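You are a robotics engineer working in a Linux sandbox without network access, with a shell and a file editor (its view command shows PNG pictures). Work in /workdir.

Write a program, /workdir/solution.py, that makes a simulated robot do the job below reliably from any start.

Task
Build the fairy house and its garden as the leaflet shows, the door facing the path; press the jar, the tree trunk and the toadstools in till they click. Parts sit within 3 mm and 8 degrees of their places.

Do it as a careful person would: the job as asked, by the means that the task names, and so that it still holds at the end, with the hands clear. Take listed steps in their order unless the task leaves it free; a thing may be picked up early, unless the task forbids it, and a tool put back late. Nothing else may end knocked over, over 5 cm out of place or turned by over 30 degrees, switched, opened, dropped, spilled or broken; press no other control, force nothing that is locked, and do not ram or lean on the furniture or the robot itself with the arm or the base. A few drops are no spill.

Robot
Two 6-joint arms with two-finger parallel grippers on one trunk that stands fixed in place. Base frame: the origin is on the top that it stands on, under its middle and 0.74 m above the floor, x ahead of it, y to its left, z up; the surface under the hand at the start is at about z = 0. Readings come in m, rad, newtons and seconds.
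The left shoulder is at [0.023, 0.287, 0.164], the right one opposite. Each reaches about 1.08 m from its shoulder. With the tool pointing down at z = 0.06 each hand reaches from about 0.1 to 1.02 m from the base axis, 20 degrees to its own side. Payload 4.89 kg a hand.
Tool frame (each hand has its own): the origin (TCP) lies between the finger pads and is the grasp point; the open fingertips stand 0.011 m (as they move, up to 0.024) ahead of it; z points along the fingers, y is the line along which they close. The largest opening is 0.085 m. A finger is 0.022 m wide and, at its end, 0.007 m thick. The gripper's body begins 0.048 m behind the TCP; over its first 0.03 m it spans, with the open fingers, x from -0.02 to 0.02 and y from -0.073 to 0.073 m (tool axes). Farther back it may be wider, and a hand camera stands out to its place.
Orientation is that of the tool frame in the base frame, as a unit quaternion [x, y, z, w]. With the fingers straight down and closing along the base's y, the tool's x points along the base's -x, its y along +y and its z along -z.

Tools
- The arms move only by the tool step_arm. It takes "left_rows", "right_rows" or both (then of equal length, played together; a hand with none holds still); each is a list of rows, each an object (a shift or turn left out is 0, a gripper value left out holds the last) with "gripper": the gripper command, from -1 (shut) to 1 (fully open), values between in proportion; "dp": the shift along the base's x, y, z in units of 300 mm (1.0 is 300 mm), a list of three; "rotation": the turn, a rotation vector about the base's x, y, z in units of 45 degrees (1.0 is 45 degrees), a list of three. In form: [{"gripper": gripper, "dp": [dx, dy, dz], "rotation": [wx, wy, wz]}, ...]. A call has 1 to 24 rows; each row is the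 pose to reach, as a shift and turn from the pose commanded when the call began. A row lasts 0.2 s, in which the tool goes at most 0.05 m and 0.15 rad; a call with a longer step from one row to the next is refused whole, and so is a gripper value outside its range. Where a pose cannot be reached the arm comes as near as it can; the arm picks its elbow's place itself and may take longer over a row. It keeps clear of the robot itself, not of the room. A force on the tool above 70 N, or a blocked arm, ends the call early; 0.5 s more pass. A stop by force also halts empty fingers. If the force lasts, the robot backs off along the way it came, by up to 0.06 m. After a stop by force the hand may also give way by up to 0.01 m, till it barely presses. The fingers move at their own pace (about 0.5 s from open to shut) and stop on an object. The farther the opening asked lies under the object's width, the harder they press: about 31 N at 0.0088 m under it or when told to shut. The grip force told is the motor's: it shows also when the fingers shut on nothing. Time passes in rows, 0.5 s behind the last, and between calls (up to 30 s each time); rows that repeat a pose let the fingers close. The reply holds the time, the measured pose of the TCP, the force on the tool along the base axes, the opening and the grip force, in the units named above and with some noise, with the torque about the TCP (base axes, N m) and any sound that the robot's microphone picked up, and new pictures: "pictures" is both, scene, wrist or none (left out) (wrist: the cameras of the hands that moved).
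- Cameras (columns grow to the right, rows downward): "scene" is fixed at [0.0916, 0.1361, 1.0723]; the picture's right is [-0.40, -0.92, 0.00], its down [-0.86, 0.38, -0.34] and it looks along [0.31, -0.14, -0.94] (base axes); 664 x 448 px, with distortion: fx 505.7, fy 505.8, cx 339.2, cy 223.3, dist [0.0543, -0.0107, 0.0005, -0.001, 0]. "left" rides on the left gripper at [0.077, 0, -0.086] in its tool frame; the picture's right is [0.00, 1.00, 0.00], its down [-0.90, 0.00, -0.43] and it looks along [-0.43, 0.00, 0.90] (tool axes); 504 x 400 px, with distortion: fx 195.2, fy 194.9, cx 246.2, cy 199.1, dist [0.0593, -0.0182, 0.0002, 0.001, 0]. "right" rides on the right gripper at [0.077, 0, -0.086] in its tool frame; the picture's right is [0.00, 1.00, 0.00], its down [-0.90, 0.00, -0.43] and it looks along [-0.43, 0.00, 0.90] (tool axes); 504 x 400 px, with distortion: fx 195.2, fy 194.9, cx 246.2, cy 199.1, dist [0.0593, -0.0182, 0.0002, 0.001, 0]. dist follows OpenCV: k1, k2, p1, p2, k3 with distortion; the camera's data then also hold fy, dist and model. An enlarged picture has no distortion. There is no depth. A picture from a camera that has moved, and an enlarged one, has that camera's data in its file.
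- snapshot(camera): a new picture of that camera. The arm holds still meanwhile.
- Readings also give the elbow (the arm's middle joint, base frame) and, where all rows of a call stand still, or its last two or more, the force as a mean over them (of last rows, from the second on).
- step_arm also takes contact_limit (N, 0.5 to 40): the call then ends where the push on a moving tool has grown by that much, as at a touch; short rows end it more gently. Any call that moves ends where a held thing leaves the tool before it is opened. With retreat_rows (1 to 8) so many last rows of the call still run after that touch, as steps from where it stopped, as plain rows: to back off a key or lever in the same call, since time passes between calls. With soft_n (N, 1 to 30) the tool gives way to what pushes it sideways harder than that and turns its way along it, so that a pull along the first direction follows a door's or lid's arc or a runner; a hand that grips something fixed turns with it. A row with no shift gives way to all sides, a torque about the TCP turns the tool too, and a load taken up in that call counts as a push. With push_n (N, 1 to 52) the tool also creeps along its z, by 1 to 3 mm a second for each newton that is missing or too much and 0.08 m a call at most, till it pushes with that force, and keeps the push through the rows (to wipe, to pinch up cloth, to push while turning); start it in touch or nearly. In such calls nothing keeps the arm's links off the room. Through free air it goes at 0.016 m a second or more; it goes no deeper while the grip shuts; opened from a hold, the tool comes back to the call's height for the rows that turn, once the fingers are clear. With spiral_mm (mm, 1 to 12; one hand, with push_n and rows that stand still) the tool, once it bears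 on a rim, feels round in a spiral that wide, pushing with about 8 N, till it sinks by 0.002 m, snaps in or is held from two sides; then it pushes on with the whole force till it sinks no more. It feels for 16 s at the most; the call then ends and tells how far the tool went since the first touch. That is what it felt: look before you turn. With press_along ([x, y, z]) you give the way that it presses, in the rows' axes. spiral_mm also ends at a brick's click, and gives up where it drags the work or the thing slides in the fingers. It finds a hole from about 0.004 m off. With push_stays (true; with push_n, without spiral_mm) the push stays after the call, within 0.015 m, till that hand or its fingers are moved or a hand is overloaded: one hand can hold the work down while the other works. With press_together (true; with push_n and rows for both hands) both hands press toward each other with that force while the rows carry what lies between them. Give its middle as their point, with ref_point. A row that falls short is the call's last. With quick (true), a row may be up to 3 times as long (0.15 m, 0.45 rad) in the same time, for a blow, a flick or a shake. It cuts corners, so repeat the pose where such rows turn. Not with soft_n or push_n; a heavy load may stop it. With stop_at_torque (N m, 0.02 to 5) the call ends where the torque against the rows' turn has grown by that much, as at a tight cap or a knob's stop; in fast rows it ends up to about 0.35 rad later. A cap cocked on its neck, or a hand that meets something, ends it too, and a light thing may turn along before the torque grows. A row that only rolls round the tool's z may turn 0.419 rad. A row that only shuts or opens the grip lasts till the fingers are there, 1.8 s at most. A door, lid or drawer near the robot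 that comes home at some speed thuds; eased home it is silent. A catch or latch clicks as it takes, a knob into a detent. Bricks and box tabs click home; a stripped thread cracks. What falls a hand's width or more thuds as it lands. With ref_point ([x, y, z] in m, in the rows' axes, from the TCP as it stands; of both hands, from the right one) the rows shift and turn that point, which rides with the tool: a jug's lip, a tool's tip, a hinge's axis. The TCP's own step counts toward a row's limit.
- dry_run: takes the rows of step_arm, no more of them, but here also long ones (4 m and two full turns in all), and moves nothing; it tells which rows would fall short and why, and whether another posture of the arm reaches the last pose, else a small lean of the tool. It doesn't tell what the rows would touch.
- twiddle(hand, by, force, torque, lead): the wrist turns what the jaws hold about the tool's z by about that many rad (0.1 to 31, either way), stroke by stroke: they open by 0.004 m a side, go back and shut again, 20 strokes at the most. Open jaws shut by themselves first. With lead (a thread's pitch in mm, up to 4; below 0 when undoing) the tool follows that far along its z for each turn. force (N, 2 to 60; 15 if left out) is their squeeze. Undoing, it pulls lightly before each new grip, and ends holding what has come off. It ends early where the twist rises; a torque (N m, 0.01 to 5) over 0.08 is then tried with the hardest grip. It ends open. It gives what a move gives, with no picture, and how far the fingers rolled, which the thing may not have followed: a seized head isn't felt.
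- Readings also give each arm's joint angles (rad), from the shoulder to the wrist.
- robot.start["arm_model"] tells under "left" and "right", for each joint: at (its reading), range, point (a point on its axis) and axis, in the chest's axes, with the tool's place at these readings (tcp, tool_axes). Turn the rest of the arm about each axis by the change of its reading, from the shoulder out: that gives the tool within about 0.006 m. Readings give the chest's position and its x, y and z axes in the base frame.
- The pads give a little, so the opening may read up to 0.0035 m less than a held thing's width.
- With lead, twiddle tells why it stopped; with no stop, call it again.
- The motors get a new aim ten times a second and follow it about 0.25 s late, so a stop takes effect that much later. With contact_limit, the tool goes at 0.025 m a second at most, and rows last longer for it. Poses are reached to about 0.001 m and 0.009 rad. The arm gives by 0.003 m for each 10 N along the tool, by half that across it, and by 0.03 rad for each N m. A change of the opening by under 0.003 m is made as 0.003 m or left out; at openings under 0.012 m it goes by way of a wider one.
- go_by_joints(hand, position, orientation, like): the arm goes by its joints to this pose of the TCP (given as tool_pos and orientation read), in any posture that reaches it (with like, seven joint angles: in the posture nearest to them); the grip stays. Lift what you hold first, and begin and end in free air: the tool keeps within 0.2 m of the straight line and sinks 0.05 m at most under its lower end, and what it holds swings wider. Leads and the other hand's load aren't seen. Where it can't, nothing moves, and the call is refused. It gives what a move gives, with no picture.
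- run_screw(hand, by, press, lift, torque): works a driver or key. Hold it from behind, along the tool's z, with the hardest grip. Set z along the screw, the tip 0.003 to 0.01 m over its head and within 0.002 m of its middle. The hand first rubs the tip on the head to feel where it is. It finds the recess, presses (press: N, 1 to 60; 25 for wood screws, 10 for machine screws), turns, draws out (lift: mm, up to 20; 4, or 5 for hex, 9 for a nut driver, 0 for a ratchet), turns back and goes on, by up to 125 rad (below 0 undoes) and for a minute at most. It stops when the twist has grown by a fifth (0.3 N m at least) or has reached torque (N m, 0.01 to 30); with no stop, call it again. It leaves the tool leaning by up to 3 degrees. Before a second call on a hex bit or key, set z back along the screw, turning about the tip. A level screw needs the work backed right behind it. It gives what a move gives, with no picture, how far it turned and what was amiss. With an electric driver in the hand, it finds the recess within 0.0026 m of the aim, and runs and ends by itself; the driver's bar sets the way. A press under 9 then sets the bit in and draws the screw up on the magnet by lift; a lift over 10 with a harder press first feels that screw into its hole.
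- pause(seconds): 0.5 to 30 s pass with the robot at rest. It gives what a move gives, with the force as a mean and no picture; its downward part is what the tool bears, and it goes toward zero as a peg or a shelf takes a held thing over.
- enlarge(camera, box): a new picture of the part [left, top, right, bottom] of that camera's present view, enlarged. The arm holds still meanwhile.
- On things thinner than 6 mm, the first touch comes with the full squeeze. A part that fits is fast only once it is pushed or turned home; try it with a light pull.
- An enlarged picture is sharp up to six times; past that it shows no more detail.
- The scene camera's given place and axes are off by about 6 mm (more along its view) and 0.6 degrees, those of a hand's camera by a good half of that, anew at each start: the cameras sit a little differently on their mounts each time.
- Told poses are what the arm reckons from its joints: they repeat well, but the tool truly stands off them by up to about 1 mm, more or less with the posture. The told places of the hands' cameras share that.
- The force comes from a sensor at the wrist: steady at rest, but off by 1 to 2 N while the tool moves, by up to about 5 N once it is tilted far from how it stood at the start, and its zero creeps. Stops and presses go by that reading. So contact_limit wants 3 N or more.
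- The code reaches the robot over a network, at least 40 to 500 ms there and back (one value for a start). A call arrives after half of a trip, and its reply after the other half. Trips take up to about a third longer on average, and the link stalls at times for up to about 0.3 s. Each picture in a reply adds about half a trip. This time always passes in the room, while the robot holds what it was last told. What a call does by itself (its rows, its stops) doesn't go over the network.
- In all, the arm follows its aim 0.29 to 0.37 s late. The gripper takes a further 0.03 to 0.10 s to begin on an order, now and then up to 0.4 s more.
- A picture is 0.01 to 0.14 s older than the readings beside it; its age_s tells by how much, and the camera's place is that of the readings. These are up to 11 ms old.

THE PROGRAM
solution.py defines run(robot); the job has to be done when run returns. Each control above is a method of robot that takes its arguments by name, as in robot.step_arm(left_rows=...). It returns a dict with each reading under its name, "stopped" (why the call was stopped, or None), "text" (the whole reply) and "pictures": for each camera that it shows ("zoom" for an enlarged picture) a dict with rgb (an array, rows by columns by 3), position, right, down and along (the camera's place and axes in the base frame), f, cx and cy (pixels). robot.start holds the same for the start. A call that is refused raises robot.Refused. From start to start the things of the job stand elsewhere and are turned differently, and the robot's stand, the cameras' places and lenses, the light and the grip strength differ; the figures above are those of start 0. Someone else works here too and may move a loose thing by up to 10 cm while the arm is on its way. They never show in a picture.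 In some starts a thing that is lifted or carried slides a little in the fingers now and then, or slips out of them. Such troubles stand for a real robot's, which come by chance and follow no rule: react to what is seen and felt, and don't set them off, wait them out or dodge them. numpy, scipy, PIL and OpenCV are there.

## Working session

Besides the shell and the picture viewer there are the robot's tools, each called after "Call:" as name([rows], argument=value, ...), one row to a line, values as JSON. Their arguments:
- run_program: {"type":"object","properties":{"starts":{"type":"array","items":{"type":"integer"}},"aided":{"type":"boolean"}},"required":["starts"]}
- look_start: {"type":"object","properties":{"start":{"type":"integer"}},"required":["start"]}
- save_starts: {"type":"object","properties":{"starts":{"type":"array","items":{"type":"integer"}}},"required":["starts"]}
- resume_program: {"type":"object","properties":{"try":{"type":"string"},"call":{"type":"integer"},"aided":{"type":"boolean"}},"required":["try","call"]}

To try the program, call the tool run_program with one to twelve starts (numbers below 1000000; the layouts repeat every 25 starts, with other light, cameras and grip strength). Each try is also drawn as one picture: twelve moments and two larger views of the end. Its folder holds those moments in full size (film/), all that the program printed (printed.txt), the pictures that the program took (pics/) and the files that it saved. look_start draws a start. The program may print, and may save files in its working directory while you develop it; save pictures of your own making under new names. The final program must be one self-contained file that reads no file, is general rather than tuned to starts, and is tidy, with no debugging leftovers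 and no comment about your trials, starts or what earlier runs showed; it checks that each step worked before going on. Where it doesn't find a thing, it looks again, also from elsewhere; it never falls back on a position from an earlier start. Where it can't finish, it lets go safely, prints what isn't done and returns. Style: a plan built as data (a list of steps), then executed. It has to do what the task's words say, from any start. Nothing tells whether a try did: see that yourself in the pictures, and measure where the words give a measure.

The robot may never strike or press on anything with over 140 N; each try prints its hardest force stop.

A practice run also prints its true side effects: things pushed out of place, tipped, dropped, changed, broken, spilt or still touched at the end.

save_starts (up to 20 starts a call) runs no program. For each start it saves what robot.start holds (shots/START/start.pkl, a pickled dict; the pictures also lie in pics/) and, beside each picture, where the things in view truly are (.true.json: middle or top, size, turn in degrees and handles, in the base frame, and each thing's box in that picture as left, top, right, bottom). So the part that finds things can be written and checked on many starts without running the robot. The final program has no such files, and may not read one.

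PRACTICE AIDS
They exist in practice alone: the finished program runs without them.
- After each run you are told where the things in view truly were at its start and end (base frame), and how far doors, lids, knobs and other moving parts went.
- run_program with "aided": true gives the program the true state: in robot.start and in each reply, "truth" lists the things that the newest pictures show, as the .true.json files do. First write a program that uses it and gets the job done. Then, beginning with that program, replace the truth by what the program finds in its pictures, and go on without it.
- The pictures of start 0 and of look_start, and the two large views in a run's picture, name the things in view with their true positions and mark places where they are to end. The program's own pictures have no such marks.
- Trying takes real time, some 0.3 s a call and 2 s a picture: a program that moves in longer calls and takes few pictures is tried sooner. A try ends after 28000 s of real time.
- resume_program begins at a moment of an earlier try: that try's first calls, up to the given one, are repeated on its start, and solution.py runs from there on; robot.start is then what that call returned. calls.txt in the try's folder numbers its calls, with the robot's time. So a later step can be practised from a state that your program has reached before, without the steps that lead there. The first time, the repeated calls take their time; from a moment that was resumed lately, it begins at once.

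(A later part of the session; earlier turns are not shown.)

```bash
cd /workdir && cat src/00_head.py src/75_grasp.py src/80_handle.py src/90_plan.py
```

```text
"""Builds the fairy house and its garden in the leaflet's order.

Every part has a shape model.  The hand cameras fit these models to pictures, a planner
chooses a hand and a grasp that suit both the place where a part lies and its seat, and
each step is looked at afterwards and repeated until the part sits where it should.
Lengths are in metres, except in the tables that say millimetres; poses are 4x4 matrices.
"""
from collections import namedtuple
from contextlib import suppress
from dataclasses import dataclass, replace
from functools import cached_property, lru_cache
from itertools import islice, product

import cv2
import numpy as np
from numpy.linalg import inv, norm
from scipy import fft
from scipy.spatial import ConvexHull
from scipy.spatial.transform import Rotation

MM = 0.001
UP = np.array([0.0, 0.0, 1.0])


class Setback(Exception):
    """An action did not work out; the caller looks again and tries anew."""


# ---------------------------------------------------------------- geometry

def shift(x=0.0, y=0.0, z=0.0):
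    pose = np.eye(4)
    pose[:3, 3] = x, y, z
    return pose


@lru_cache(maxsize=4096)
def turn(axis, degrees):
    pose = np.eye(4)
    pose[:3, :3] = Rotation.from_euler(axis, degrees, degrees=True).as_matrix()
    return pose


def twist(vector):
    """The pose for a shift (first three numbers) and a rotation vector (last three)."""
    pose = shift(*vector[:3])
    pose[:3, :3] = cv2.Rodrigues(np.array(vector[3:], float))[0]
    return pose


def moved(pose, points):
    return points @ np.swapaxes(pose[..., :3, :3], -1, -2) + pose[..., None, :3, 3]


def gap(start, end):
    """The shift and the rotation vector, in base axes, that lead from one pose to another."""
    return end[:3, 3] - start[:3, 3], Rotation.from_matrix(end[:3, :3] @ start[:3, :3].T).as_rotvec()


def unit(vectors):
    return vectors / np.maximum(norm(vectors, axis=-1, keepdims=True), 1e-12)


def angle(a, b):
    return np.degrees(np.arccos(np.clip(np.sum(unit(a) * unit(b), axis=-1), -1, 1)))


def heading(vector):
    return float(np.degrees(np.arctan2(vector[1], vector[0])))


def direction(azimuth, lean):
    """The unit vector that leans away from the vertical towards an azimuth."""
    return (turn("z", azimuth) @ turn("y", lean))[:3, 2]


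def tool_facing(yaw, pitch=0.0):
    """Fingers down, then leant about the closing line, then turned about the vertical."""
    return turn("z", yaw) @ turn("y", 180 + pitch)


# ---------------------------------------------------------------- choosing grasps

# The holds of a pad on a spot, with their costs: how far the spot lies off its middle, and behind its tip.
OFFSETS, DEPTHS = {0: 0, -4: 0.4, 4: 0.4, -7: 1.2, 7: 1.2}, {7: 0, 10: 0.1, 4.5: 0.6, 3: 1.5}
FULL = {(offset, depth): OFFSETS[offset] + DEPTHS[depth] for depth in DEPTHS for offset in OFFSETS}
CORNER = {(offset, 1.5): 0 for offset in (-8.5, -7, 7, 8.5)}

# A grip, in millimetres and degrees: the height on the part's axis that the pads close on, the part's width there,
# the turns of the closing line about that axis (None for any), the most pitch, how little it is liked, and the holds.
Grip = namedtuple("Grip", "height width turns pitch cost holds", defaults=(None, 140, 0, FULL))
ANY_TURN = range(0, 360, 15)
GRIPS = {
    "candle": [Grip(13, 35.8)],
    "jar": [Grip(62, 58, pitch=60), Grip(46, 58, cost=0.2)],
    "yellow toadstool": [Grip(31, 26)],
    "red toadstool": [Grip(31, 26)],
    "trunk": [Grip(42, 14.3), Grip(28, 15.5, cost=0.5)],
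    "crown": [Grip(19, 42.8)],
    "bird": [Grip(18.3, 16.3, (70, 80, 90, 100, 110, 250, 260, 270, 280, 290))],
    "roof": [Grip(43, 21, pitch=15)],
    "pot": [Grip(26, 16)],
    "fence": [Grip(32, 6.3, (0, 180), 30), Grip(27, 58, (90, 270), cost=1), Grip(33, 58, (90, 270), 90, 4, CORNER)],
    "arch": [Grip(62, 8.6, (0, 180), 30), Grip(38, 42.6, (90, 270), cost=1), Grip(42, 42.6, (90, 270), 90, 4, CORNER)],
}
BIRD_NECK = 0.0256
LYING = {"jar": 90, "yellow toadstool": 73, "red toadstool": 73, "trunk": 88, "pot": 86, "candle": 90}
SLACK, MOST_LEAN, MOST_SLANT = 0.004, 92, 0.45
DROPS = {0: 0, 0.003: 1.5, 0.006: 4}                 # how far above its seat a part may be let go, and the cost

# Tool poses in the part's frame, their costs, and the width between the shut pads.
Family = namedtuple("Family", "tools costs width")
Move = namedtuple("Move", "cost hand grip family pick_opening end put_opening")


def closing_turns(pose, choice):
    """The turns about a part's axis, out of a choice or else any, at which the closing line lies about level."""
    up = pose[2, :3]
    turns = (heading(up) if norm(up[:2]) > 0.01 else 0) + np.array(ANY_TURN) if choice is None else choice
    return [yaw for yaw in turns if abs(up @ turn("z", yaw)[:3, 1]) < (0.06 if choice is None else MOST_SLANT)]


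def head_grasps(bird, pose):
    """The families of grasps that take a lying bird by its head and beak, with the pads' edges clear of its tail."""
    head = bird.points[bird.points[:, 2] > BIRD_NECK]
    for yaw in closing_turns(pose, None) if pose[2, 2] < 0.5 else ():
        across = head @ turn("z", yaw)[:3, 1]
        width, middle = np.ptp(across), (across.min() + across.max()) / 2
        pitches, depths = np.array(list(product((90, 86, 82), (7.5, 6.5, 5.5)))).T
        tools = [shift(z=BIRD_NECK) @ tool_facing(yaw, pitch) @ shift(0.011, middle, depth * MM - fingertip(width))
                 for pitch, depth in zip(pitches, depths)]
        yield Family(np.array(tools), 8 - depths, width)


def grasps(thing, pose):
    """The families of grasps by which a part in a pose can be put into its seat."""
    for grip in GRIPS[thing.kind]:
        turns, width = closing_turns(pose, grip.turns), grip.width * MM
        pitches = [pitch for pitch in np.arange(-135, 136, 7.5) if abs(pitch) <= grip.pitch]
        aims = np.array([shift(z=grip.height * MM) @ tool_facing(yaw, pitch) for yaw in turns for pitch in pitches])
        nudges = np.array([shift(offset * MM, 0, depth * MM - fingertip(width)) for offset, depth in grip.holds])
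        if len(aims):
            costs = grip.cost + np.tile([*grip.holds.values()], len(aims))
            yield Family((aims[:, None] @ nudges).reshape(-1, 4, 4), costs, width)
    if thing.kind == "bird":
        yield from head_grasps(thing, pose)


def contacts(points, up):
    """Where closing pads meet some points, and how unsafe that hold is; all is given from between the fingertips."""
    x, y, z = points.T
    well_inside = (np.abs(x) < 0.0085) & (z < -0.0025) & (z > -0.033)
    under = [(np.abs(x - drop * up[0]) < 0.0125) & (z - drop * up[2] < 0.0015) for drop in np.arange(0, 0.03, 0.005)]
    if not well_inside.any() or z[under[0]].min() < -0.055:
        return 0, 0, np.inf
    low, high = y[well_inside].min(), y[well_inside].max()
    a, b = (points[well_inside & (np.abs(y - side) < 0.0004), ::2] for side in (low, high))
    askew = norm(np.maximum(np.maximum(a.min(axis=0) - b.max(axis=0), b.min(axis=0) - a.max(axis=0)), 0))
    in_the_way = np.ptp(y[np.any(under, axis=0)]) - (high - low)
    on_tips = sum(norm(np.ptp(patch, axis=0)) < 0.002 for patch in (a, b))
    return low, high, (8 * askew / max(high - low, MM)) ** 2 + 5 * in_the_way / MM + 3 * on_tips


def pinches(thing, pose):
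    """The families of other grasps, with a level closing line, for getting a part out of a tight place."""
    points = moved(pose, np.vstack([piece.wire(thing.radius / 20) for piece in thing.pieces if piece.faces is None]))
    sites, centre = moved(pose, np.outer(np.linspace(0, 2, 7), thing.middle)), moved(pose, thing.middle)[0]
    found, floor = {}, points[:, 2].min() + 2 * UNDER_FINGERS
    for site, yaw, pitch, aside in product(sites, ANY_TURN, range(-68, 69, 17), MM * np.array([0, -3, 3, -6, 6, -8, 8])):
        tips = shift(*site) @ tool_facing(heading(pose[:3, 2]) + yaw, pitch) @ shift(aside, 0, 0.007)
        tips = raised(tips, floor + 0.011 * abs(tips[2, 0]))
        low, high, cost = contacts(moved(inv(tips), points), tips[2, :3])
        if cost < 16 and 0.005 < (width := round((high - low) / 0.002) * 0.002) < WIDEST - SLACK:
            cost += 1 + 60 * norm(np.cross(site - centre, tips[:3, 1])) + (aside / 0.006) ** 2
            tool = inv(pose) @ tips @ shift(0, (low + high) / 2, -fingertip(width))
            found.setdefault(width, []).append((tool, cost))
    return [Family(*map(np.array, zip(*grips)), width) for width, grips in found.items()]


def lean_cost(ups, tools):
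    """The cost of each tool pose (rows) for each way that may be up in the part's frame (columns)."""
    lean, sideways = np.degrees(np.arccos(np.clip(-tools[:, :3, 2] @ ups.T, -1, 1))), np.abs(tools[:, :3, 1] @ ups.T)
    return np.where((lean < MOST_LEAN) & (sideways < MOST_SLANT), 0.5 * (lean / 30) ** 2 + 10 * sideways, np.inf)


def tightness(room):
    return np.interp(room, (0, *FINGER_ROOM), (1e3, 2, 0.8, 0.3, 0))


class Planner:
    """Chooses a hand and a grasp."""

    def __init__(self, arms):
        self.arms, self.room = arms, arms.room

    def best_move(self, thing, start, ends, families):
        """The best way of taking a part from one pose to any of some others; None if there is none."""
        best, ends = None, np.array(ends).reshape(-1, 4, 4)
        ups, which = np.unique(ends[:, 2, :3].round(4), axis=0, return_inverse=True)
        for family in families if len(ends) else ():
            costs = family.costs + self.room.whims(len(family.costs))
            costs = costs[:, None] + lean_cost(start[None, 2, :3], family.tools) + lean_cost(ups, family.tools)
            least = costs.min(axis=1)
            costs[costs > least[:, None] + 2] = np.inf
            order = np.argsort(least)[:np.isfinite(least).sum()]
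            for batch, hand in product(np.array_split(order, len(order) * max(len(ends) // max(len(ups), 1), 8) // 1500 + 1), PARKED):
                if len(batch) == 0 or best and least[batch[0]] + 0.3 > best.cost:
                    break
                move = self.best_of(thing, hand, start, ends, family, family.tools[batch], costs[batch][:, which.ravel()])
                best = move if move and (best is None or move.cost < best.cost) else best
        return best

    def best_of(self, thing, hand, start, ends, family, grips, costs):
        opening = family.width + SLACK
        pick_room = self.room.finger_room(hand, start @ grips, opening, thing)
        rows, columns = np.nonzero(np.isfinite(costs) & (pick_room > 0)[:, None])
        if len(rows) == 0:
            return None
        puts = ends[columns] @ grips[rows]
        put_room = self.room.finger_room(hand, puts, opening, thing)
        first, last = joints_for(hand, start @ grips[rows]), joints_for(hand, puts)
        effort = np.nan_to_num(0.15 * norm(last - first, axis=1) + 0.02 * (first[:, 5] ** 2 + last[:, 5] ** 2))
        total = costs[rows, columns] + tightness(pick_room[rows]) + tightness(put_room) + effort + 0.2 * (hand != self.arms.active)
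        best = total.argmin()
        if put_room[best] == 0:
            return None
        pick_opening, put_opening = (min(opening + room, WIDEST) for room in (pick_room[rows[best]], put_room[best]))
        return Move(total[best], hand, grips[rows[best]], family, pick_opening, ends[columns[best]], put_opening)

    def rests(self, thing, attitudes, turns=range(0, 360, 30)):
        """Poses in which a part rests on a free spot in one of these attitudes."""
        centred = [shift(*-moved(attitude, thing.middle)[0]) @ attitude for attitude in attitudes]
        resting = [shift(z=-moved(attitude, thing.points)[:, 2].min()) @ attitude for attitude in centred]
        return [shift(*spot) @ turn("z", yaw) @ attitude
                for spot in self.room.free_spots(thing, 6) for yaw in turns for attitude in resting]

    def best_drop(self, thing, start, choices, families):
        """The best move to a pose or to just above it.  `choices` holds lists of poses under their extra costs."""
        best = None
        for (cost, ends), (drop, drop_cost) in product(choices.items(), DROPS.items()):
            if best is None or cost + drop_cost + 1 < best.cost:
                move = self.best_move(thing, start, shift(z=drop) @ np.reshape(ends, (-1, 4, 4)), families)
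                if move and (best is None or move.cost + cost + drop_cost < best.cost):
                    best = move._replace(cost=move.cost + cost + drop_cost)
        return best

    def finishing_move(self, thing, start, goals):
        """The best move to a goal; a lying bird may first go in facing any way."""
        choices = {0: goals}
        if thing.kind == "bird" and start[2, 2] < 0.9:
            choices[1.5] = [goals[0] @ turn("z", yaw) for yaw in ANY_TURN]
        return self.best_drop(thing, start, choices, list(grasps(thing, start)))

    def level_out(self, bird):
        """A move that lays the bird down level, best of all so that its beak props up its head."""
        choices = {cost: self.rests(bird, [turn("y", -tilt) @ turn("z", -90 - side * roll) for tilt in tilts for side in (-1, 1)])
                   for cost, roll, tilts in ((0, 41, (88, 95, 102)), (3, 57, (88,)), (5, 78, (88,)))}
        return self.best_drop(bird, bird.pose, choices, pinches(bird, bird.pose))

    def detour(self, thing, goals, stops, families):
        """The move to one of the stops from which a finishing move is possible."""
        for _ in range(10):
            move = self.best_move(thing, thing.pose, stops, families)
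            if move is None or self.finishing_move(thing, move.end, goals):
                return move
            stops = [stop for stop in stops if norm(stop[:3, 2:] - move.end[:3, 2:]) > MM]
        return None

    def aside(self, thing):
        """A move that puts a part on a free spot, lying as it does now."""
        stops = self.rests(thing, [thing.pose], range(0, 360, 60))
        return self.best_move(thing, thing.pose, stops, [*grasps(thing, thing.pose), *pinches(thing, thing.pose)])

    def plan(self, thing, goals):
        """The move to a goal or, failing that, to a pose from which there is a better way on; None if there is none."""
        if move := self.finishing_move(thing, thing.pose, goals):
            return move
        if thing.kind == "bird" and thing.pose[2, 2] < 0.5 and (move := self.level_out(thing)):
            return move
        rolls = closing_turns(thing.pose, None) if thing.kind in LYING else ()
        lying = self.rests(thing, [turn("y", -LYING[thing.kind]) @ turn("z", -roll) for roll in rolls])
        elsewhere = self.rests(thing, [thing.pose], range(0, 360, 60))
        return (self.detour(thing, goals, lying or elsewhere, list(grasps(thing, thing.pose)))
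                or self.detour(thing, goals, elsewhere, pinches(thing, thing.pose)) or self.aside(thing))


# ---------------------------------------------------------------- picking up, putting down and pressing

LIGHT_PUSH, FIRM_PUSH, CLICK_PUSH = 9, 17, 40       # newtons
DOWN, ON_THE_RIM = 0.003, 0.007                     # heights above its seat up to which a part is down, or in its hole
EMPTY = 0.003                                       # fingers that shut farther hold nothing


class Hands:
    """Handles one part at a time.  A grip is the tool's pose in the frame of the part."""

    def __init__(self, finder):
        self.finder, self.arms, self.room = finder, finder.arms, finder.room
        self.grip = None

    def approach(self, hand, tool, opening):
        """Sets the fingers and brings the hand to hover over a pose."""
        self.arms.take(hand)
        self.arms.grip(hand, opening)
        self.arms.go(hand, self.room.hover(hand, tool, opening))

    def line_up(self, hand, tool):
        self.arms.straight(hand, raised(tool, self.arms.tool(hand)[2, 3]))

    def rise(self, hand):
        tool = self.arms.tool(hand)
        self.arms.straight(hand, self.room.hover(hand, tool, self.arms.opening(hand), self.arms.load), 0.012)

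    def hold(self, thing, grip):
        self.room.held, self.grip, thing.pose, thing.built = thing, grip, None, False
        self.arms.load = moved(inv(grip), thing.points[::max(1, len(thing.points) // 250)])

    def let_go(self, hand, opening):
        thing, pose = self.room.held, self.arms.tool(hand) @ inv(self.grip)
        self.arms.grip(hand, opening)
        thing.pose, self.room.held, self.arms.load = pose, None, None
        self.rise(hand)

    def still_holds(self, hand):
        """Feels whether the part is still between the fingers, and notes it as lost if it is not."""
        self.arms.grip(hand, 0)
        if self.arms.opening(hand) < EMPTY:
            self.room.held.trail += (self.arms.tool(hand)[:3, 3],)
            self.room.held, self.arms.load = None, None
        return self.room.held is not None

    def get_clear(self):
        """After a setback: puts down what the hand may still hold, right where it is, and lifts the hand."""
        hand = self.arms.active
        if self.room.held and self.still_holds(hand):
            tool = self.arms.tool(hand)
            self.arms.lower(hand, shift(z=-moved(tool, self.arms.load)[:, 2].min()) @ tool)
            self.let_go(hand, self.arms.opening(hand) + 0.008)
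        elif hand:
            self.rise(hand)

    def pick_up(self, thing, move):
        hand, family = move.hand, move.family
        self.approach(hand, thing.pose @ move.grip, move.pick_opening)
        self.finder.track(thing, hand, thing.centre, thing.radius + 0.015)
        self.line_up(hand, thing.pose @ move.grip)
        if self.arms.lower(hand, thing.pose @ move.grip) > 0.002:
            raise Setback(f"the fingers met something on their way to the {thing.name}")
        self.arms.grip(hand, 0)
        width = self.arms.opening(hand)
        if not family.width - 0.005 < width < family.width + 0.0025:
            self.arms.grip(hand, move.pick_opening)
            raise Setback(f"the fingers closed to {width / MM:.0f} mm on the {thing.name}, which is not as planned")
        thing.trail = (thing.centre,)
        self.hold(thing, inv(thing.pose) @ self.arms.tool(hand))

    def transfer(self, thing, move, step=None):
        """Carries out a move.  `step` is the step of the plan, if the move ends in the part's seat."""
        hand, start = move.hand, thing.pose
        self.pick_up(thing, move)
        try:
            self.rise(hand)
            self.seat(thing, move, step) if step else self.set_down(thing, move, move.end)
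        except Setback:
            if self.still_holds(hand):
                self.set_down(thing, move, start)
                self.let_go(hand, move.pick_opening)
            raise
        self.let_go(hand, move.put_opening)

    def adjust(self, thing, move):
        """Carries out a small move without taking the part out of its hole."""
        change = move.end @ inv(thing.pose)
        self.pick_up(thing, move)
        here = self.arms.tool(move.hand)
        target = change @ here
        target[2, 3] = here[2, 3]
        self.arms.run(move.hand, line(here, target, MM), contact_limit=2 * TOUCH)
        self.let_go(move.hand, move.put_opening)

    def bring(self, thing, move, end):
        """Hovers with a part over a pose."""
        self.arms.go(move.hand, self.room.hover(move.hand, end @ self.grip, move.put_opening, self.arms.load))
        if self.arms.opening(move.hand) < EMPTY:
            raise Setback(f"the {thing.name} has slipped out of the fingers")

    def set_down(self, thing, move, end):
        self.bring(thing, move, end)
        self.line_up(move.hand, end @ self.grip)
        self.arms.lower(move.hand, shift(z=-0.001) @ end @ self.grip)

    def seat(self, thing, move, step):
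        """Takes the part in the hand to its seat and puts it in.  A small slide in the fingers is at first left to the hole."""
        hand, slab, host = move.hand, self.room.slab, self.room.things[step.host]
        end, by_the_head = move.end.copy(), thing.kind == "bird" and move.family.width < 0.016
        drop = (inv(slab.pose) @ end)[2, 3] - step.height * MM
        for small in (0 if by_the_head else max(0.0045, 0.15 * thing.radius), 0):
            self.bring(thing, move, end)
            seen = self.finder.in_hand(thing, hand, self.grip, by_the_head)
            if norm(gap(inv(seen), inv(self.grip))[0]) > small:
                self.hold(thing, seen)
                self.bring(thing, move, end)
            held = [replace(thing, pose=self.arms.tool(hand) @ inv(self.grip))]
            self.finder.track(host, hand, end[:3, 3], 0.09 if host is slab else host.radius + 0.015, held)
            end[:2, 3] = end[:2, 3] if host is slab else host.top[:2]
            target = end @ self.grip
            if not self.room.finger_room(hand, shift(z=0.006) @ target[None], move.family.width, spare=0)[0]:
                raise Setback(f"the {thing.name} has slid too far for its seat")
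            self.line_up(hand, target)
            if self.insert(thing, hand, target, drop, step.clicks):
                return
            self.rise(hand)
        raise Setback(f"the {thing.name} does not go into its seat")

    def insert(self, thing, hand, target, drop, clicks):
        """Lowers a part into its hole, feeling for it if need be, and tells whether it went in."""
        arms, clicks_before = self.arms, self.arms.clicks

        def short():
            return arms.above(hand, target) if arms.clicks == clicks_before else 0.0

        arms.lower(hand, shift(z=-0.001 - drop) @ target)
        if short() > DOWN:
            arms.press(hand, LIGHT_PUSH, short())
        if short() > ON_THE_RIM:
            arms.feel_for_hole(hand)
        if short() > (ON_THE_RIM if clicks else DOWN):
            arms.press(hand, FIRM_PUSH, short())
        if clicks and arms.clicks == clicks_before and short() < ON_THE_RIM:
            arms.press(hand, CLICK_PUSH, short() + 0.003)
        thing.clicked = clicks and arms.clicks > clicks_before
        return short() < ON_THE_RIM

    def press_home(self, thing):
        """Presses on top of a part with the shut fingertips."""
        tools = np.array([shift(*thing.top) @ tool_facing(yaw, pitch) @ shift(z=-fingertip(0))
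                          for pitch in (0, -15, 15) for yaw in sorted(range(-180, 180, 15), key=abs)])
        for hand in sorted(PARKED, key=lambda hand: hand != self.arms.active):
            for tool in tools[self.room.finger_room(hand, shift(z=-0.008) @ tools, 0, thing) > 0][:1]:
                self.approach(hand, tool, 0)
                if self.arms.lower(hand, shift(z=-0.002) @ tool) > ON_THE_RIM:
                    raise Setback(f"the fingers met something on their way to the {thing.name}")
                self.arms.press(hand, CLICK_PUSH, 0.012)
                thing.clicked = True
                return self.rise(hand)
        raise Setback(f"the fingers cannot press on the {thing.name}")


# ---------------------------------------------------------------- the plan

# A step: the part, its seat on the slab (millimetres, degrees), what it sits on, and whether it clicks in.
Step = namedtuple("Step", "name kind at height yaw host clicks", defaults=(0, "slab", False))
PLAN = [
    Step("candle", "candle", RING, 28.5),
    Step("jar", "jar", RING, 22, clicks=True),
    Step("yellow toadstool", "yellow toadstool", STOOL_SEATS[0], 11, clicks=True),
    Step("front red toadstool", "red toadstool", STOOL_SEATS[1], 11, clicks=True),
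    Step("back red toadstool", "red toadstool", STOOL_SEATS[2], 11, clicks=True),
    Step("tree trunk", "trunk", TRUNK_SEAT, 11, clicks=True),
    Step("tree crown", "crown", TRUNK_SEAT, 62, host="tree trunk"),
    Step("bird", "bird", TRUNK_SEAT, 89, host="tree crown"),
    Step("roof", "roof", RING, 92, host="jar"),
    Step("chimney pot", "pot", RING, 131, host="roof"),
    Step("left side fence", "fence", (-107, -14), 11, 90),
    Step("left front fence", "fence", (-72, -68), 11),
    Step("right front fence", "fence", (72, -68), 11),
    Step("right side fence", "fence", (107, -14), 11, 90),
    Step("arch", "arch", (0, -68), 11),
]
SAME_TURNS = {"jar": (0,), "bird": (0,), "fence": (0, 180), "arch": (0, 180)}
HIDDEN_AT_THE_END = ("candle", "jar", "trunk")
NEAR_ENOUGH, STRAIGHT_ENOUGH = 0.003, 8
STRICTNESS = (0.7,) * 5 + (1,) * 7                  # for each attempt at a step, the share of these that is accepted
TROUBLES = (Setback, ValueError, IndexError, cv2.error)


class Builder:
    def __init__(self, robot):
        supports = [Thing("slab", "slab"), Thing("leaflet", "leaflet"), Thing("left board", "board"), Thing("right board", "board")]
        self.room = Room(supports + [Thing(step.name, step.kind) for step in PLAN])
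        self.arms = Arms(robot, self.room)
        self.finder = Finder(Eyes(robot, self.arms))
        self.planner, self.hands = Planner(self.arms), Hands(self.finder)

    def seats(self, step):
        seat = self.room.slab.pose @ shift(*np.r_[step.at, step.height] * MM) @ turn("z", step.yaw)
        return [seat @ turn("z", yaw) for yaw in SAME_TURNS.get(step.kind, ANY_TURN)]

    def misfit(self, step):
        """The seat that suits a part's turn best, the shift of the part's middle from it, and the angle."""
        thing = self.room.things[step.name]
        turned, seat = min(((np.degrees(norm(gap(seat, thing.pose)[1])), seat) for seat in self.seats(step)),
                           key=lambda pair: pair[0])
        if step.kind not in SAME_TURNS or thing.clicked and not thing.facing_known:
            turned = angle(thing.pose[:3, 2], UP)
        elif not thing.facing_known:
            turned = 180
        return seat, thing.centre - moved(seat, thing.middle)[0], turned

    def sits_well(self, step, strictness):
        _, offset, turned = self.misfit(step)
        return norm(offset) < strictness * NEAR_ENOUGH and turned < strictness * STRAIGHT_ENOUGH

    def advance(self, step, strictness):
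        """Looks at a part and does the next thing that it needs; tells whether it was found in its seat."""
        thing = self.room.things[step.name]
        self.finder.locate(thing)
        if not self.sits_well(step, strictness) and norm(self.misfit(step)[1]) < 0.008:
            self.finder.check_slab()
        seat, offset, turned = self.misfit(step)
        over_its_hole = norm(offset[:2]) < 0.008 and turned < 25 and thing.pose[2, 2] > 0.98
        if self.sits_well(step, strictness) and thing.clicked == step.clicks:
            thing.built = True
        elif over_its_hole and step.clicks and (offset[2] > 0.0015 or not thing.clicked) and offset[2] < 0.009:
            self.hands.press_home(thing)
        elif over_its_hole and abs(offset[2]) < 0.0015 and (move := self.planner.finishing_move(thing, thing.pose, [seat])):
            self.hands.adjust(thing, move)
        else:
            self.carry(step, thing)
        return thing.built

    def carry(self, step, thing):
        """Takes a part to its seat or to a better place to start from, or else makes room round it."""
        thing.clicked, seats = False, self.seats(step)
        if move := self.planner.plan(thing, seats if thing.facing_known else self.planner.rests(thing, [np.eye(4)])):
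            into_seat = norm(move.end[:3, 3] - seats[0][:3, 3]) < max(DROPS) + MM
            return self.hands.transfer(thing, move, step if into_seat else None)
        for other in self.room.neighbours(thing):
            if self.finder.examine(other) and (move := self.planner.aside(other)):
                return self.hands.transfer(other, move)
        raise Setback(f"the fingers cannot get at the {thing.name}")

    def build(self, step):
        self.room.things[step.name].built, self.room.whim = False, 0.0
        for strictness in STRICTNESS:
            try:
                if self.advance(step, strictness):
                    return
            except TROUBLES as trouble:
                print(f"{step.name}: {trouble}; trying again")
                self.room.whim += 0.4
                self.recover(step)
        raise Setback(f"the {step.name} could not be put in its place")

    def recover(self, step):
        """Gets the hand clear and checks what else may have moved."""
        thing = self.room.things[step.name]
        with suppress(*TROUBLES):
            self.hands.get_clear()
            self.arms.park()
            self.finder.check_slab()
            if thing.pose is not None:
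                self.finder.look_round(thing.centre)

    def prepare(self):
        self.arms.clear_the_table()
        for attempts_left in (2, 1, 0):
            try:
                return self.finder.map_the_table()
            except TROUBLES:
                self.room.whim += 0.8
                if not attempts_left:
                    raise

    def inspect(self):
        """The steps whose parts no longer seem to sit in their places."""
        views = self.finder.check_slab()
        parts = [(step, self.room.things[step.name]) for step in PLAN if step.kind not in HIDDEN_AT_THE_END]
        return [step for step, part in parts if agreement(part, part.pose, views, self.room.known(part)) < LIKELY]


def run(robot):
    builder = Builder(robot)
    try:
        builder.prepare()
        for step in PLAN:
            builder.build(step)
        for step in builder.inspect():
            builder.build(step)
        print("The fairy house and its garden are built.")
    except TROUBLES as trouble:
        print(f"Stopped: {trouble}. Not done:", ", ".join(part.name for part in builder.room.parts if not part.built))
    with suppress(*TROUBLES):
        builder.hands.get_clear()
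        builder.arms.park()
```

```bash
cd /workdir && for s in 13 21; do echo == $s; grep -v hunch runs/022_start$s/log.txt | sed -n '/PLAN bird #/,$p' | grep -v "lower short\|track tree\|check_slab" | cut -c1-170 | head -75; done
```

```text
== 13
 203.5 PLAN bird #102 left cost 12.0 w 20 open 34/34 lean 17/17 to [390.0, 174.2, 30.2] tilt 88 dir 60 yaw 141 
 225.1 track bird pic 35 sup 0.97 moved [-0.0, 0.3, -0.0] | err [0.0, 0.6, 0.2] true tilt 88 yaw -146.0
 232.5   ! pick_up the fingers closed to 10 mm on the bird, which is not as planned
 232.5   ! transfer the fingers closed to 10 mm on the bird, which is not as planned
 267.7 examine bird pic 43 0.77 [283.8, 479.7, 7.6] tilt 89 dir 103 yaw -171 True | err [0.8, -0.3, -0.4] true tilt 89 yaw -171.0
 267.7 PLAN bird #128 left cost 13.6 w 22 open 32/36 lean 17/16 to [390.0, 174.3, 33.2] tilt 88 dir 90 yaw 171 
 290.1 track bird pic 44 sup 0.96 moved [-0.2, -0.8, 0.0] | err [0.6, -1.1, -0.4] true tilt 89 yaw -171.0
 295.8   holding 22.4
 315.7 examine bird pic 46 0.90 [395.9, 176.9, 30.4] tilt 87 dir 95 yaw -179 True | err [-0.1, -0.1, 1.4] true tilt 87 yaw -178.0
 315.7 PLAN bird #147 left cost 6.9 w 13 open 27/27 lean 1/86 to [391.9, 14.7, 106.0] tilt 0 dir 136 yaw -76 SEAT
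 322.7 track bird pic 47 sup 0.99 moved [0.2, 0.8, -0.0] | err [0.1, 0.7, 1.4] true tilt 87 yaw -178.0
 328.6   holding 10.6
 337.7 in_hand bird pic 48 sup 0.57 foot moved [1.3, 1.1, -0.7] rot 3 belief | err [-1.6, 1.2, 1.1]  seen | err [-1.0, 2.3, 0.4] true tilt 12 yaw -77.0
 342.6    #162 {'contact_limit': 4.5} [397.1, 31.8, 138.4] [2.3, -2.9, 6.2] 0.0106  in row 8 (left hand): touch; the commanded pose now lies on the row's line, as far alo
 346.5   press 9 10.8: 138.4 138.1/0,-0,8 136.7/-0,-0,9 136.1/0,-0,11 136.5/-0,-0,2 drift [0.2, -0.3]
 363.8    #167 {'push_n': 9.0, 'spiral_mm': 4} [394.1, 31.2, 130.3] [2.2, -2.8, 13.9] 0.0106  ['the left tool went since the first touch: [-0.0032, -0.0001, -0.0062]']
 376.9 examine bird pic 51 0.84 [392.8, 14.5, 106.9] tilt 0 dir -35 yaw -78 True | err [-1.2, 0.5, 0.9] true tilt 0 yaw -78.0
 388.5 PLAN bird #180 left cost 1.3 w 16 open 30/30 lean 0/0 to [390.6, 14.3, 106.0] tilt 0 dir 136 yaw 89 SEAT
 397.6 track bird pic 55 sup 0.98 moved [-0.0, -0.9, 0.0] | err [-1.3, -0.4, 0.9] true tilt 0 yaw -78.0
 403.6   holding 16.0
 411.6 in_hand bird pic 56 sup 0.60 foot moved [-0.4, 0.6, 2.2] rot 3 belief | err [-0.6, -0.8, 0.7]  seen | err [-1.9, -0.0, 2.9] true tilt 1 yaw 65.0
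 416.7    #194 {'contact_limit': 4.5} [392.1, 14.4, 127.5] [0.2, -0.6, 2.1] 0.0156  in row 13 (left hand): touch; the commanded pose now lies on the row's line, as far al
 425.0 examine bird pic 59 0.89 [391.4, 14.7, 106.8] tilt 0 dir 60 yaw 64 True | err [-0.6, -0.3, 0.8] true tilt 0 yaw 64.0
 436.1 PLAN bird #207 left cost 0.9 w 16 open 30/30 lean 0/0 to [390.6, 14.4, 106.0] tilt 0 dir 131 yaw 89 SEAT
 440.5 track bird pic 63 sup 1.00 moved [0.4, -0.1, 0.0] | err [-0.2, -0.5, 0.8] true tilt 0 yaw 64.0
 446.6   holding 16.0
 450.0 in_hand bird pic 64 sup 0.40 foot moved [0.4, -0.2, 0.4] rot 1 belief | err [-0.3, -0.4, -0.1]  seen | err [-0.2, -0.4, 0.3] true tilt 4 yaw 88.0
 454.9    #219 {'contact_limit': 4.5} [392.0, 14.0, 128.9] [0.5, -0.3, 2.1] 0.016  in row 13 (left hand): touch; the commanded pose now lies on the row's line, as far alo
 463.2 examine bird pic 67 0.89 [391.4, 14.2, 106.5] tilt 0 dir 23 yaw 88 True | err [0.4, 0.2, 0.5] true tilt 0 yaw 88.0
 463.2 BUILT bird [0.7, -0.3, 0.5] 0.7 cpu 150
 470.3 examine bird pic 69 0.88 [391.6, 14.5, 106.1] tilt 0 dir -62 yaw 88 True | err [0.6, 0.5, 0.1] true tilt 0 yaw 88.0
 470.3 === LAY DOWN bird True
 470.3 PLAN bird #230 left cost 1.4 w 16 open 30/30 lean 0/30 to [195.0, 84.2, 25.4] tilt 30 dir -30 yaw 60 
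 478.1 track bird pic 70 sup 0.99 moved [0.2, -0.3, 0.0] | err [0.8, 0.2, 0.1] true tilt 0 yaw 88.0
 484.1   holding 16.0
 502.0 examine bird pic 72 0.85 [197.9, 63.8, 8.7] tilt 110 dir -30 yaw -74 True | err [-0.1, 0.8, 0.7] true tilt 110 yaw -74.0
 502.0 PLAN bird #248 left cost 6.8 w 34 open 48/48 lean 0/67 to [180.0, 9.2, 10.3] tilt 95 dir -60 yaw 26 
 527.7 track bird pic 73 sup 0.99 moved [-0.1, -0.2, -0.0] | err [-0.2, 0.6, 0.7] true tilt 110 yaw -74.0
 535.0   ! pick_up the fingers closed to 16 mm on the bird, which is not as planned
 535.0   ! transfer the fingers closed to 16 mm on the bird, which is not as planned
 611.3 examine bird pic 81 0.66 [173.3, 32.7, 9.3] tilt 64 dir 50 yaw -40 True | err [0.3, -0.3, 0.3] true tilt 64 yaw -40.0
 611.3 PLAN bird #280 left cost 4.4 w 16 open 30/30 lean 64/0 to [390.8, 14.3, 106.0] tilt 0 dir 131 yaw 89 SEAT
 625.3 track bird pic 82 sup 0.98 moved [-0.3, 1.2, -0.0] | err [-0.0, 0.8, 0.3] true tilt 64 yaw -40.0
 631.1   holding 16.0
 644.1 in_hand bird pic 83 sup 0.93 foot moved [-0.1, 0.3, -1.7] rot 0 belief | err [-0.2, -0.4, 2.0]  seen | err [-0.3, -0.1, 0.3] true tilt 0 yaw 89.0
 648.9    #296 {'contact_limit': 4.5} [396.2, 14.0, 129.1] [0.1, -1.3, 1.8] 0.016  in row 13 (left hand): touch; the commanded pose now lies on the row's line, as far alo
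 657.6 examine bird pic 86 0.80 [392.0, 14.3, 106.4] tilt 0 dir 48 yaw 89 True | err [0.0, 0.3, 0.4] true tilt 0 yaw 89.0
 657.6 BUILT bird [1.2, -0.1, 0.4] 0.4 cpu 220
 664.4 examine bird pic 88 0.85 [392.0, 14.2, 106.7] tilt 0 dir 40 yaw 89 True | err [0.0, 0.2, 0.7] true tilt 0 yaw 89.0
 664.4 === LAY DOWN bird True
 664.4 PLAN bird #307 left cost 1.3 w 16 open 30/30 lean 8/23 to [465.0, 174.1, 43.3] tilt 30 dir -135 yaw 135 
 677.0 track bird pic 89 sup 0.99 moved [0.6, 0.4, 0.0] | err [0.7, 0.7, 0.7] true tilt 0 yaw 89.0
 683.0   holding 16.0
 700.9 examine bird pic 91 0.84 [459.3, 169.3, 31.4] tilt 63 dir -135 yaw 135 True | err [-0.7, 0.3, 0.4] true tilt 64 yaw 135.0
 700.9 PLAN bird #326 left cost 4.1 w 16 open 30/30 lean 18/45 to [390.8, 14.3, 109.0] tilt 0 dir 131 yaw 89 SEAT
 708.8 track bird pic 92 sup 0.90 moved [0.9, 1.0, 0.0] | err [0.2, 1.3, 0.4] true tilt 64 yaw 135.0
 714.9   holding 16.0
 720.8 in_hand bird pic 93 sup 0.93 foot moved [-0.5, 0.3, 0.3] rot 2 belief | err [0.5, 0.0, -0.4]  seen | err [0.6, 0.4, -0.1] true tilt 0 yaw 89.0
 725.6    #339 {'contact_limit': 4.5} [406.0, 13.8, 125.0] [2.2, -1.6, 3.1] 0.016  in row 12 (left hand): touch; the commanded pose now lies on the row's line, as far alo
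 733.9 examine bird pic 96 0.89 [392.9, 14.9, 106.0] tilt 0 dir 66 yaw 89 True | err [0.9, 0.9, -0.0] true tilt 0 yaw 89.0
 745.5 ADJUST bird #352 left cost 0.6 w 16 open 30/30 lean 0/0 to [390.8, 14.2, 106.0] tilt 0 dir 135 yaw 89 
 752.3 track bird pic 100 sup 0.98 moved [0.2, -0.2, 0.0] | err [1.1, 0.8, -0.0] true tilt 0 yaw 89.0
 758.3   holding 16.0
 768.2 examine bird pic 102 0.86 [390.9, 14.6, 106.8] tilt 0 dir 34 yaw 88 True | err [-0.1, 0.6, 0.8] true tilt 0 yaw 89.0
 768.2 BUILT bird [0.2, 0.4, 0.7] 0.3 cpu 239
 775.0 examine bird pic 104 0.84 [391.0, 14.6, 106.6] tilt 0 dir 45 yaw 88 True | err [-0.0, 0.6, 0.6] true tilt 0 yaw 89.0
 775.0 === LAY DOWN bird True
 775.0 PLAN bird #370 left cost 1.1 w 16 open 30/30 lean 8/23 to [495.0, 24.0, 42.2] tilt 30 dir -150 yaw 120 
 781.2 track bird pic 105 sup 0.99 moved [0.5, -0.1, 0.0] | err [0.5, 0.5, 0.6] true tilt 0 yaw 89.0
 787.2   holding 16.0
 804.9 examine bird pic 107 0.71 [490.6, 22.1, 31.3] tilt 64 dir -153 yaw 117 True | err [-0.4, 0.1, 0.3] true tilt 64 yaw 117.0
 804.9 PLAN bird #388 left cost 4.3 w 16 open 30/30 lean 19/45 to [390.8, 14.2, 109.0] tilt 0 dir 135 yaw 89 SEAT
 815.7 track bird pic 108 sup 1.00 moved [-0.3, -1.0, 0.0] | err [-0.7, -0.9, 0.3] true tilt 64 yaw 117.0
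 821.8   holding 16.0
 827.4 in_hand bird pic 109 sup 0.93 foot moved [0.3, 0.0, 0.0] rot 1 belief | err [-0.1, -0.6, 0.3]  seen | err [0.4, -0.6, 0.4] true tilt 0 yaw 89.0
== 21
 392.2 PLAN bird #166 left cost 10.0 w 22 open 32/32 lean 0/40 to [270.0, 388.4, 26.9] tilt 88 dir 120 yaw -152 
 420.0 track bird pic 59 sup 0.99 moved [0.6, -0.2, 0.0] | err [1.1, 0.1, -0.4] true tilt 103 yaw -156.0
 427.4   holding 23.8
 446.3 examine bird pic 61 0.65 [264.9, 388.3, 26.2] tilt 88 dir 120 yaw -160 True | err [0.9, 1.3, 0.2] true tilt 88 yaw -161.0
 446.3 PLAN bird #183 left cost 4.9 w 34 open 48/48 lean 34/70 to [330.0, 103.4, 30.9] tilt 88 dir -0 yaw 88 
 463.2 track bird pic 62 sup 0.83 moved [0.6, 0.6, 0.0] | err [1.5, 1.9, 0.2] true tilt 88 yaw -161.0
 470.6   holding 34.0
 484.3    #195 {'contact_limit': 4.5} [330.3, 86.6, 43.0] [0.8, 1.2, 1.1] 0.034  in row 10 (left hand): touch; the commanded pose now lies on the row's line, as far along
 494.3 examine bird pic 64 0.88 [329.8, 105.7, 30.4] tilt 90 dir -8 yaw 82 True | err [-0.2, -0.3, 0.4] true tilt 90 yaw 82.0
 494.3 PLAN bird #202 left cost 8.8 w 13 open 27/27 lean 4/86 to [450.2, 146.2, 106.0] tilt 0 dir 34 yaw 122 SEAT
 506.1 track bird pic 65 sup 0.98 moved [0.5, -0.2, 0.0] | err [0.3, -0.5, 0.4] true tilt 90 yaw 82.0
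 512.9   holding 10.9
 523.0 in_hand bird pic 66 sup 0.66 foot moved [0.7, -0.3, -0.3] rot 1 belief | err [0.4, -0.3, 1.2]  seen | err [0.8, -0.5, 0.8] true tilt 5 yaw 120.0
 530.5    #218 {'contact_limit': 4.5} [451.7, 128.4, 129.8] [1.7, 1.0, 1.0] 0.0109  in row 13 (left hand): touch; the commanded pose now lies on the row's line, as far al
 541.2 examine bird pic 69 0.83 [449.2, 147.4, 106.1] tilt 0 dir 138 yaw 121 True | err [0.2, 0.4, 0.1] true tilt 1 yaw 121.0
 554.9 PLAN bird #231 left cost 0.5 w 16 open 30/30 lean 0/0 to [451.3, 146.4, 106.0] tilt 0 dir 29 yaw -88 SEAT
 560.3 track bird pic 73 sup 0.94 moved [-0.1, -0.3, 0.0] | err [0.1, 0.2, 0.1] true tilt 1 yaw 121.0
 567.7   holding 15.8
 574.8 in_hand bird pic 74 sup 0.76 foot moved [1.2, 1.4, -1.6] rot 1 belief | err [-0.4, 0.0, -0.2]  seen | err [1.0, 1.4, -1.8] true tilt 3 yaw -89.0
 591.0 examine bird pic 77 0.86 [450.1, 148.8, 106.3] tilt 0 dir 115 yaw -88 True | err [-0.9, 0.8, 0.3] true tilt 1 yaw -88.0
 604.9 ADJUST bird #256 left cost 0.0 w 16 open 30/30 lean 0/0 to [451.3, 146.4, 106.0] tilt 0 dir 31 yaw -88 
 612.5 track bird pic 81 sup 0.94 moved [0.5, 0.4, -0.0] | err [-0.4, 1.3, 0.3] true tilt 1 yaw -88.0
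 619.6   holding 15.8
 631.2 examine bird pic 83 0.81 [451.5, 147.1, 106.7] tilt 0 dir 22 yaw -87 True | err [-0.5, 1.1, 0.7] true tilt 0 yaw -87.0
 631.2 BUILT bird [0.2, 0.7, 0.6] 0.4 cpu 207
 639.3 examine bird pic 85 0.80 [451.5, 147.2, 106.6] tilt 0 dir 109 yaw -87 True | err [-0.5, 1.2, 0.6] true tilt 0 yaw -87.0
 639.3 === LAY DOWN bird True
 639.3 PLAN bird #274 left cost 0.6 w 16 open 30/30 lean 0/30 to [330.0, 103.2, 44.0] tilt 30 dir -15 yaw -88 
 647.7 track bird pic 86 sup 0.98 moved [0.2, -0.2, 0.0] | err [-0.3, 1.1, 0.6] true tilt 0 yaw -87.0
 655.3   holding 15.5
 675.6 examine bird pic 88 0.88 [336.2, 92.2, 30.0] tilt 88 dir -33 yaw -107 True | err [-0.8, 0.2, -0.0] true tilt 88 yaw -112.0
 675.6 PLAN bird #292 left cost 2.3 w 34 open 48/48 lean 34/22 to [345.0, 148.2, 30.9] tilt 88 dir -60 yaw 28 
 692.1 track bird pic 89 sup 0.97 moved [0.5, 0.5, 0.0] | err [-0.3, 0.7, -0.0] true tilt 88 yaw -112.0
 699.3   holding 33.7
 708.2    #302 {'contact_limit': 4.5} [336.4, 143.2, 49.5] [0.1, -0.1, 0.7] 0.0337  in row 10 (left hand): touch; the commanded pose now lies on the row's line, as far al
 719.1 examine bird pic 91 0.91 [344.0, 148.4, 30.6] tilt 88 dir -60 yaw 28 True | err [-1.0, 0.4, -0.4] true tilt 88 yaw 29.0
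 719.1 PLAN bird #309 left cost 7.1 w 12 open 26/26 lean 2/90 to [451.3, 146.6, 106.0] tilt 0 dir 31 yaw -73 SEAT
 729.0 track bird pic 92 sup 0.99 moved [0.0, -0.0, 0.0] | err [-0.9, 0.4, -0.4] true tilt 88 yaw 29.0
 735.9   holding 10.9
 744.9   ! in_hand the bird has slid in the fingers
 761.7   ! transfer the bird has slid in the fingers
 798.6 examine bird pic 101 0.89 [341.2, 149.0, 30.7] tilt 88 dir -46 yaw 42 True | err [0.2, 0.0, -0.3] true tilt 88 yaw 42.0
 798.6 PLAN bird #348 left cost 7.6 w 12 open 26/26 lean 2/90 to [451.3, 146.6, 106.0] tilt 0 dir 24 yaw -73 SEAT
 816.6 track bird pic 102 sup 0.99 moved [-0.3, 0.1, 0.0] | err [-0.1, 0.1, -0.3] true tilt 88 yaw 42.0
 823.5   holding 10.9
 832.8 in_hand bird pic 103 sup 0.52 foot moved [-1.9, 2.4, -2.0] rot 5 belief | err [2.1, -1.9, 1.5]  seen | err [1.5, -0.2, -0.6] true tilt 14 yaw -70.0
 839.1    #365 {'contact_limit': 4.5} [458.9, 162.1, 137.7] [2.6, -1.1, 1.7] 0.0109  in row 8 (left hand): touch; the commanded pose now lies on the row's line, as far al
 842.8   press 9 10.0: 137.7 137.4/0,-0,8 136.5/0,0,12 136.7/1,-1,2 drift [-0.7, -0.4]
 848.9    #369 {'push_n': 9.0, 'spiral_mm': 4} [461.3, 160.2, 130.3] [2.8, -1.8, 2.8] 0.0109  in row 5 (left hand): it sank and bears again, or is held from two sides; th
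 869.3 examine bird pic 106 0.85 [451.3, 149.5, 107.0] tilt 0 dir 78 yaw -64 True | err [-0.7, 0.5, 1.0] true tilt 2 yaw -64.0
 882.4 ADJUST bird #387 left cost 0.1 w 16 open 30/30 lean 0/0 to [451.3, 146.7, 106.0] tilt 0 dir 17 yaw -88 
 890.0 track bird pic 110 sup 0.95 moved [-0.1, 0.1, -0.0] | err [-0.7, 0.6, 1.0] true tilt 2 yaw -64.0
 897.3   holding 15.5
 910.9 examine bird pic 112 0.84 [450.1, 146.4, 106.6] tilt 0 dir -91 yaw -87 True | err [-0.9, 0.4, 0.6] true tilt 0 yaw -87.0
 910.9 BUILT bird [-1.2, -0.3, 0.6] 0.8 cpu 246
 920.0 examine bird pic 114 0.83 [450.3, 146.3, 106.6] tilt 0 dir 141 yaw -87 True | err [-0.7, 0.3, 0.6] true tilt 0 yaw -87.0
 920.0 === LAY DOWN bird True
 920.0 PLAN bird #405 left cost 0.9 w 16 open 30/30 lean 0/30 to [195.0, 88.5, 20.8] tilt 30 dir -60 yaw -133 
 929.5 track bird pic 115 sup 0.96 moved [0.5, 0.6, -0.0] | err [-0.2, 0.9, 0.6] true tilt 0 yaw -87.0
 936.8   holding 15.5
 957.6 examine bird pic 117 0.78 [185.3, 78.6, 9.2] tilt 104 dir -66 yaw 53 True | err [-0.7, 0.6, 0.2] true tilt 104 yaw 54.0
 957.6 PLAN bird #423 left cost 2.3 w 34 open 48/48 lean 0/25 to [330.0, 103.5, 33.5] tilt 102 dir -30 yaw 70 
 977.9 track bird pic 118 sup 0.97 moved [-0.2, -0.4, -0.0] | err [-0.9, 0.2, 0.2] true tilt 104 yaw 54.0
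 984.7    #429 {} [185.1, 78.7, 26.3] [0.4, 0.0, -0.2] 0.0185  in row 1 (left hand): the held thing left the tool; the commanded pose is now the measured o []
 986.3   ! pick_up the fingers closed to 18 mm on the bird, which is not as planned
 986.3   ! transfer the fingers closed to 18 mm on the bird, which is not as planned
1026.9 examine bird pic 126 0.89 [193.3, 102.9, 8.8] tilt 88 dir -130 yaw -42 True | err [-0.7, 0.9, -0.2] true tilt 88 yaw -42.0
1026.9 PLAN bird #450 left cost 1.1 w 34 open 48/48 lean 0/0 to [240.0, 73.6, 8.9] tilt 88 dir -120 yaw -32 
1042.3 track bird pic 127 sup 0.99 moved [0.3, 0.0, -0.0] | err [-0.5, 0.9, -0.2] true tilt 88 yaw -42.0
1049.7   holding 33.7
1066.8 examine bird pic 129 0.87 [240.2, 74.6, 8.8] tilt 88 dir -120 yaw -32 True | err [-0.8, 0.6, -0.2] true tilt 88 yaw -32.0
1066.8 PLAN bird #467 left cost 7.4 w 12 open 26/26 lean 2/90 to [451.2, 147.0, 106.0] tilt 0 dir 16 yaw -73 SEAT
1076.0 track bird pic 130 sup 1.00 moved [-0.1, -0.2, -0.0] | err [-0.9, 0.4, -0.2] true tilt 88 yaw -32.0
1082.9   holding 11.2
1090.7 in_hand bird pic 131 sup 0.58 foot moved [-0.0, 1.5, -0.7] rot 2 belief | err [-0.1, 0.5, 0.2]  seen | err [-0.1, 1.5, -0.5] true tilt 4 yaw -74.0
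```

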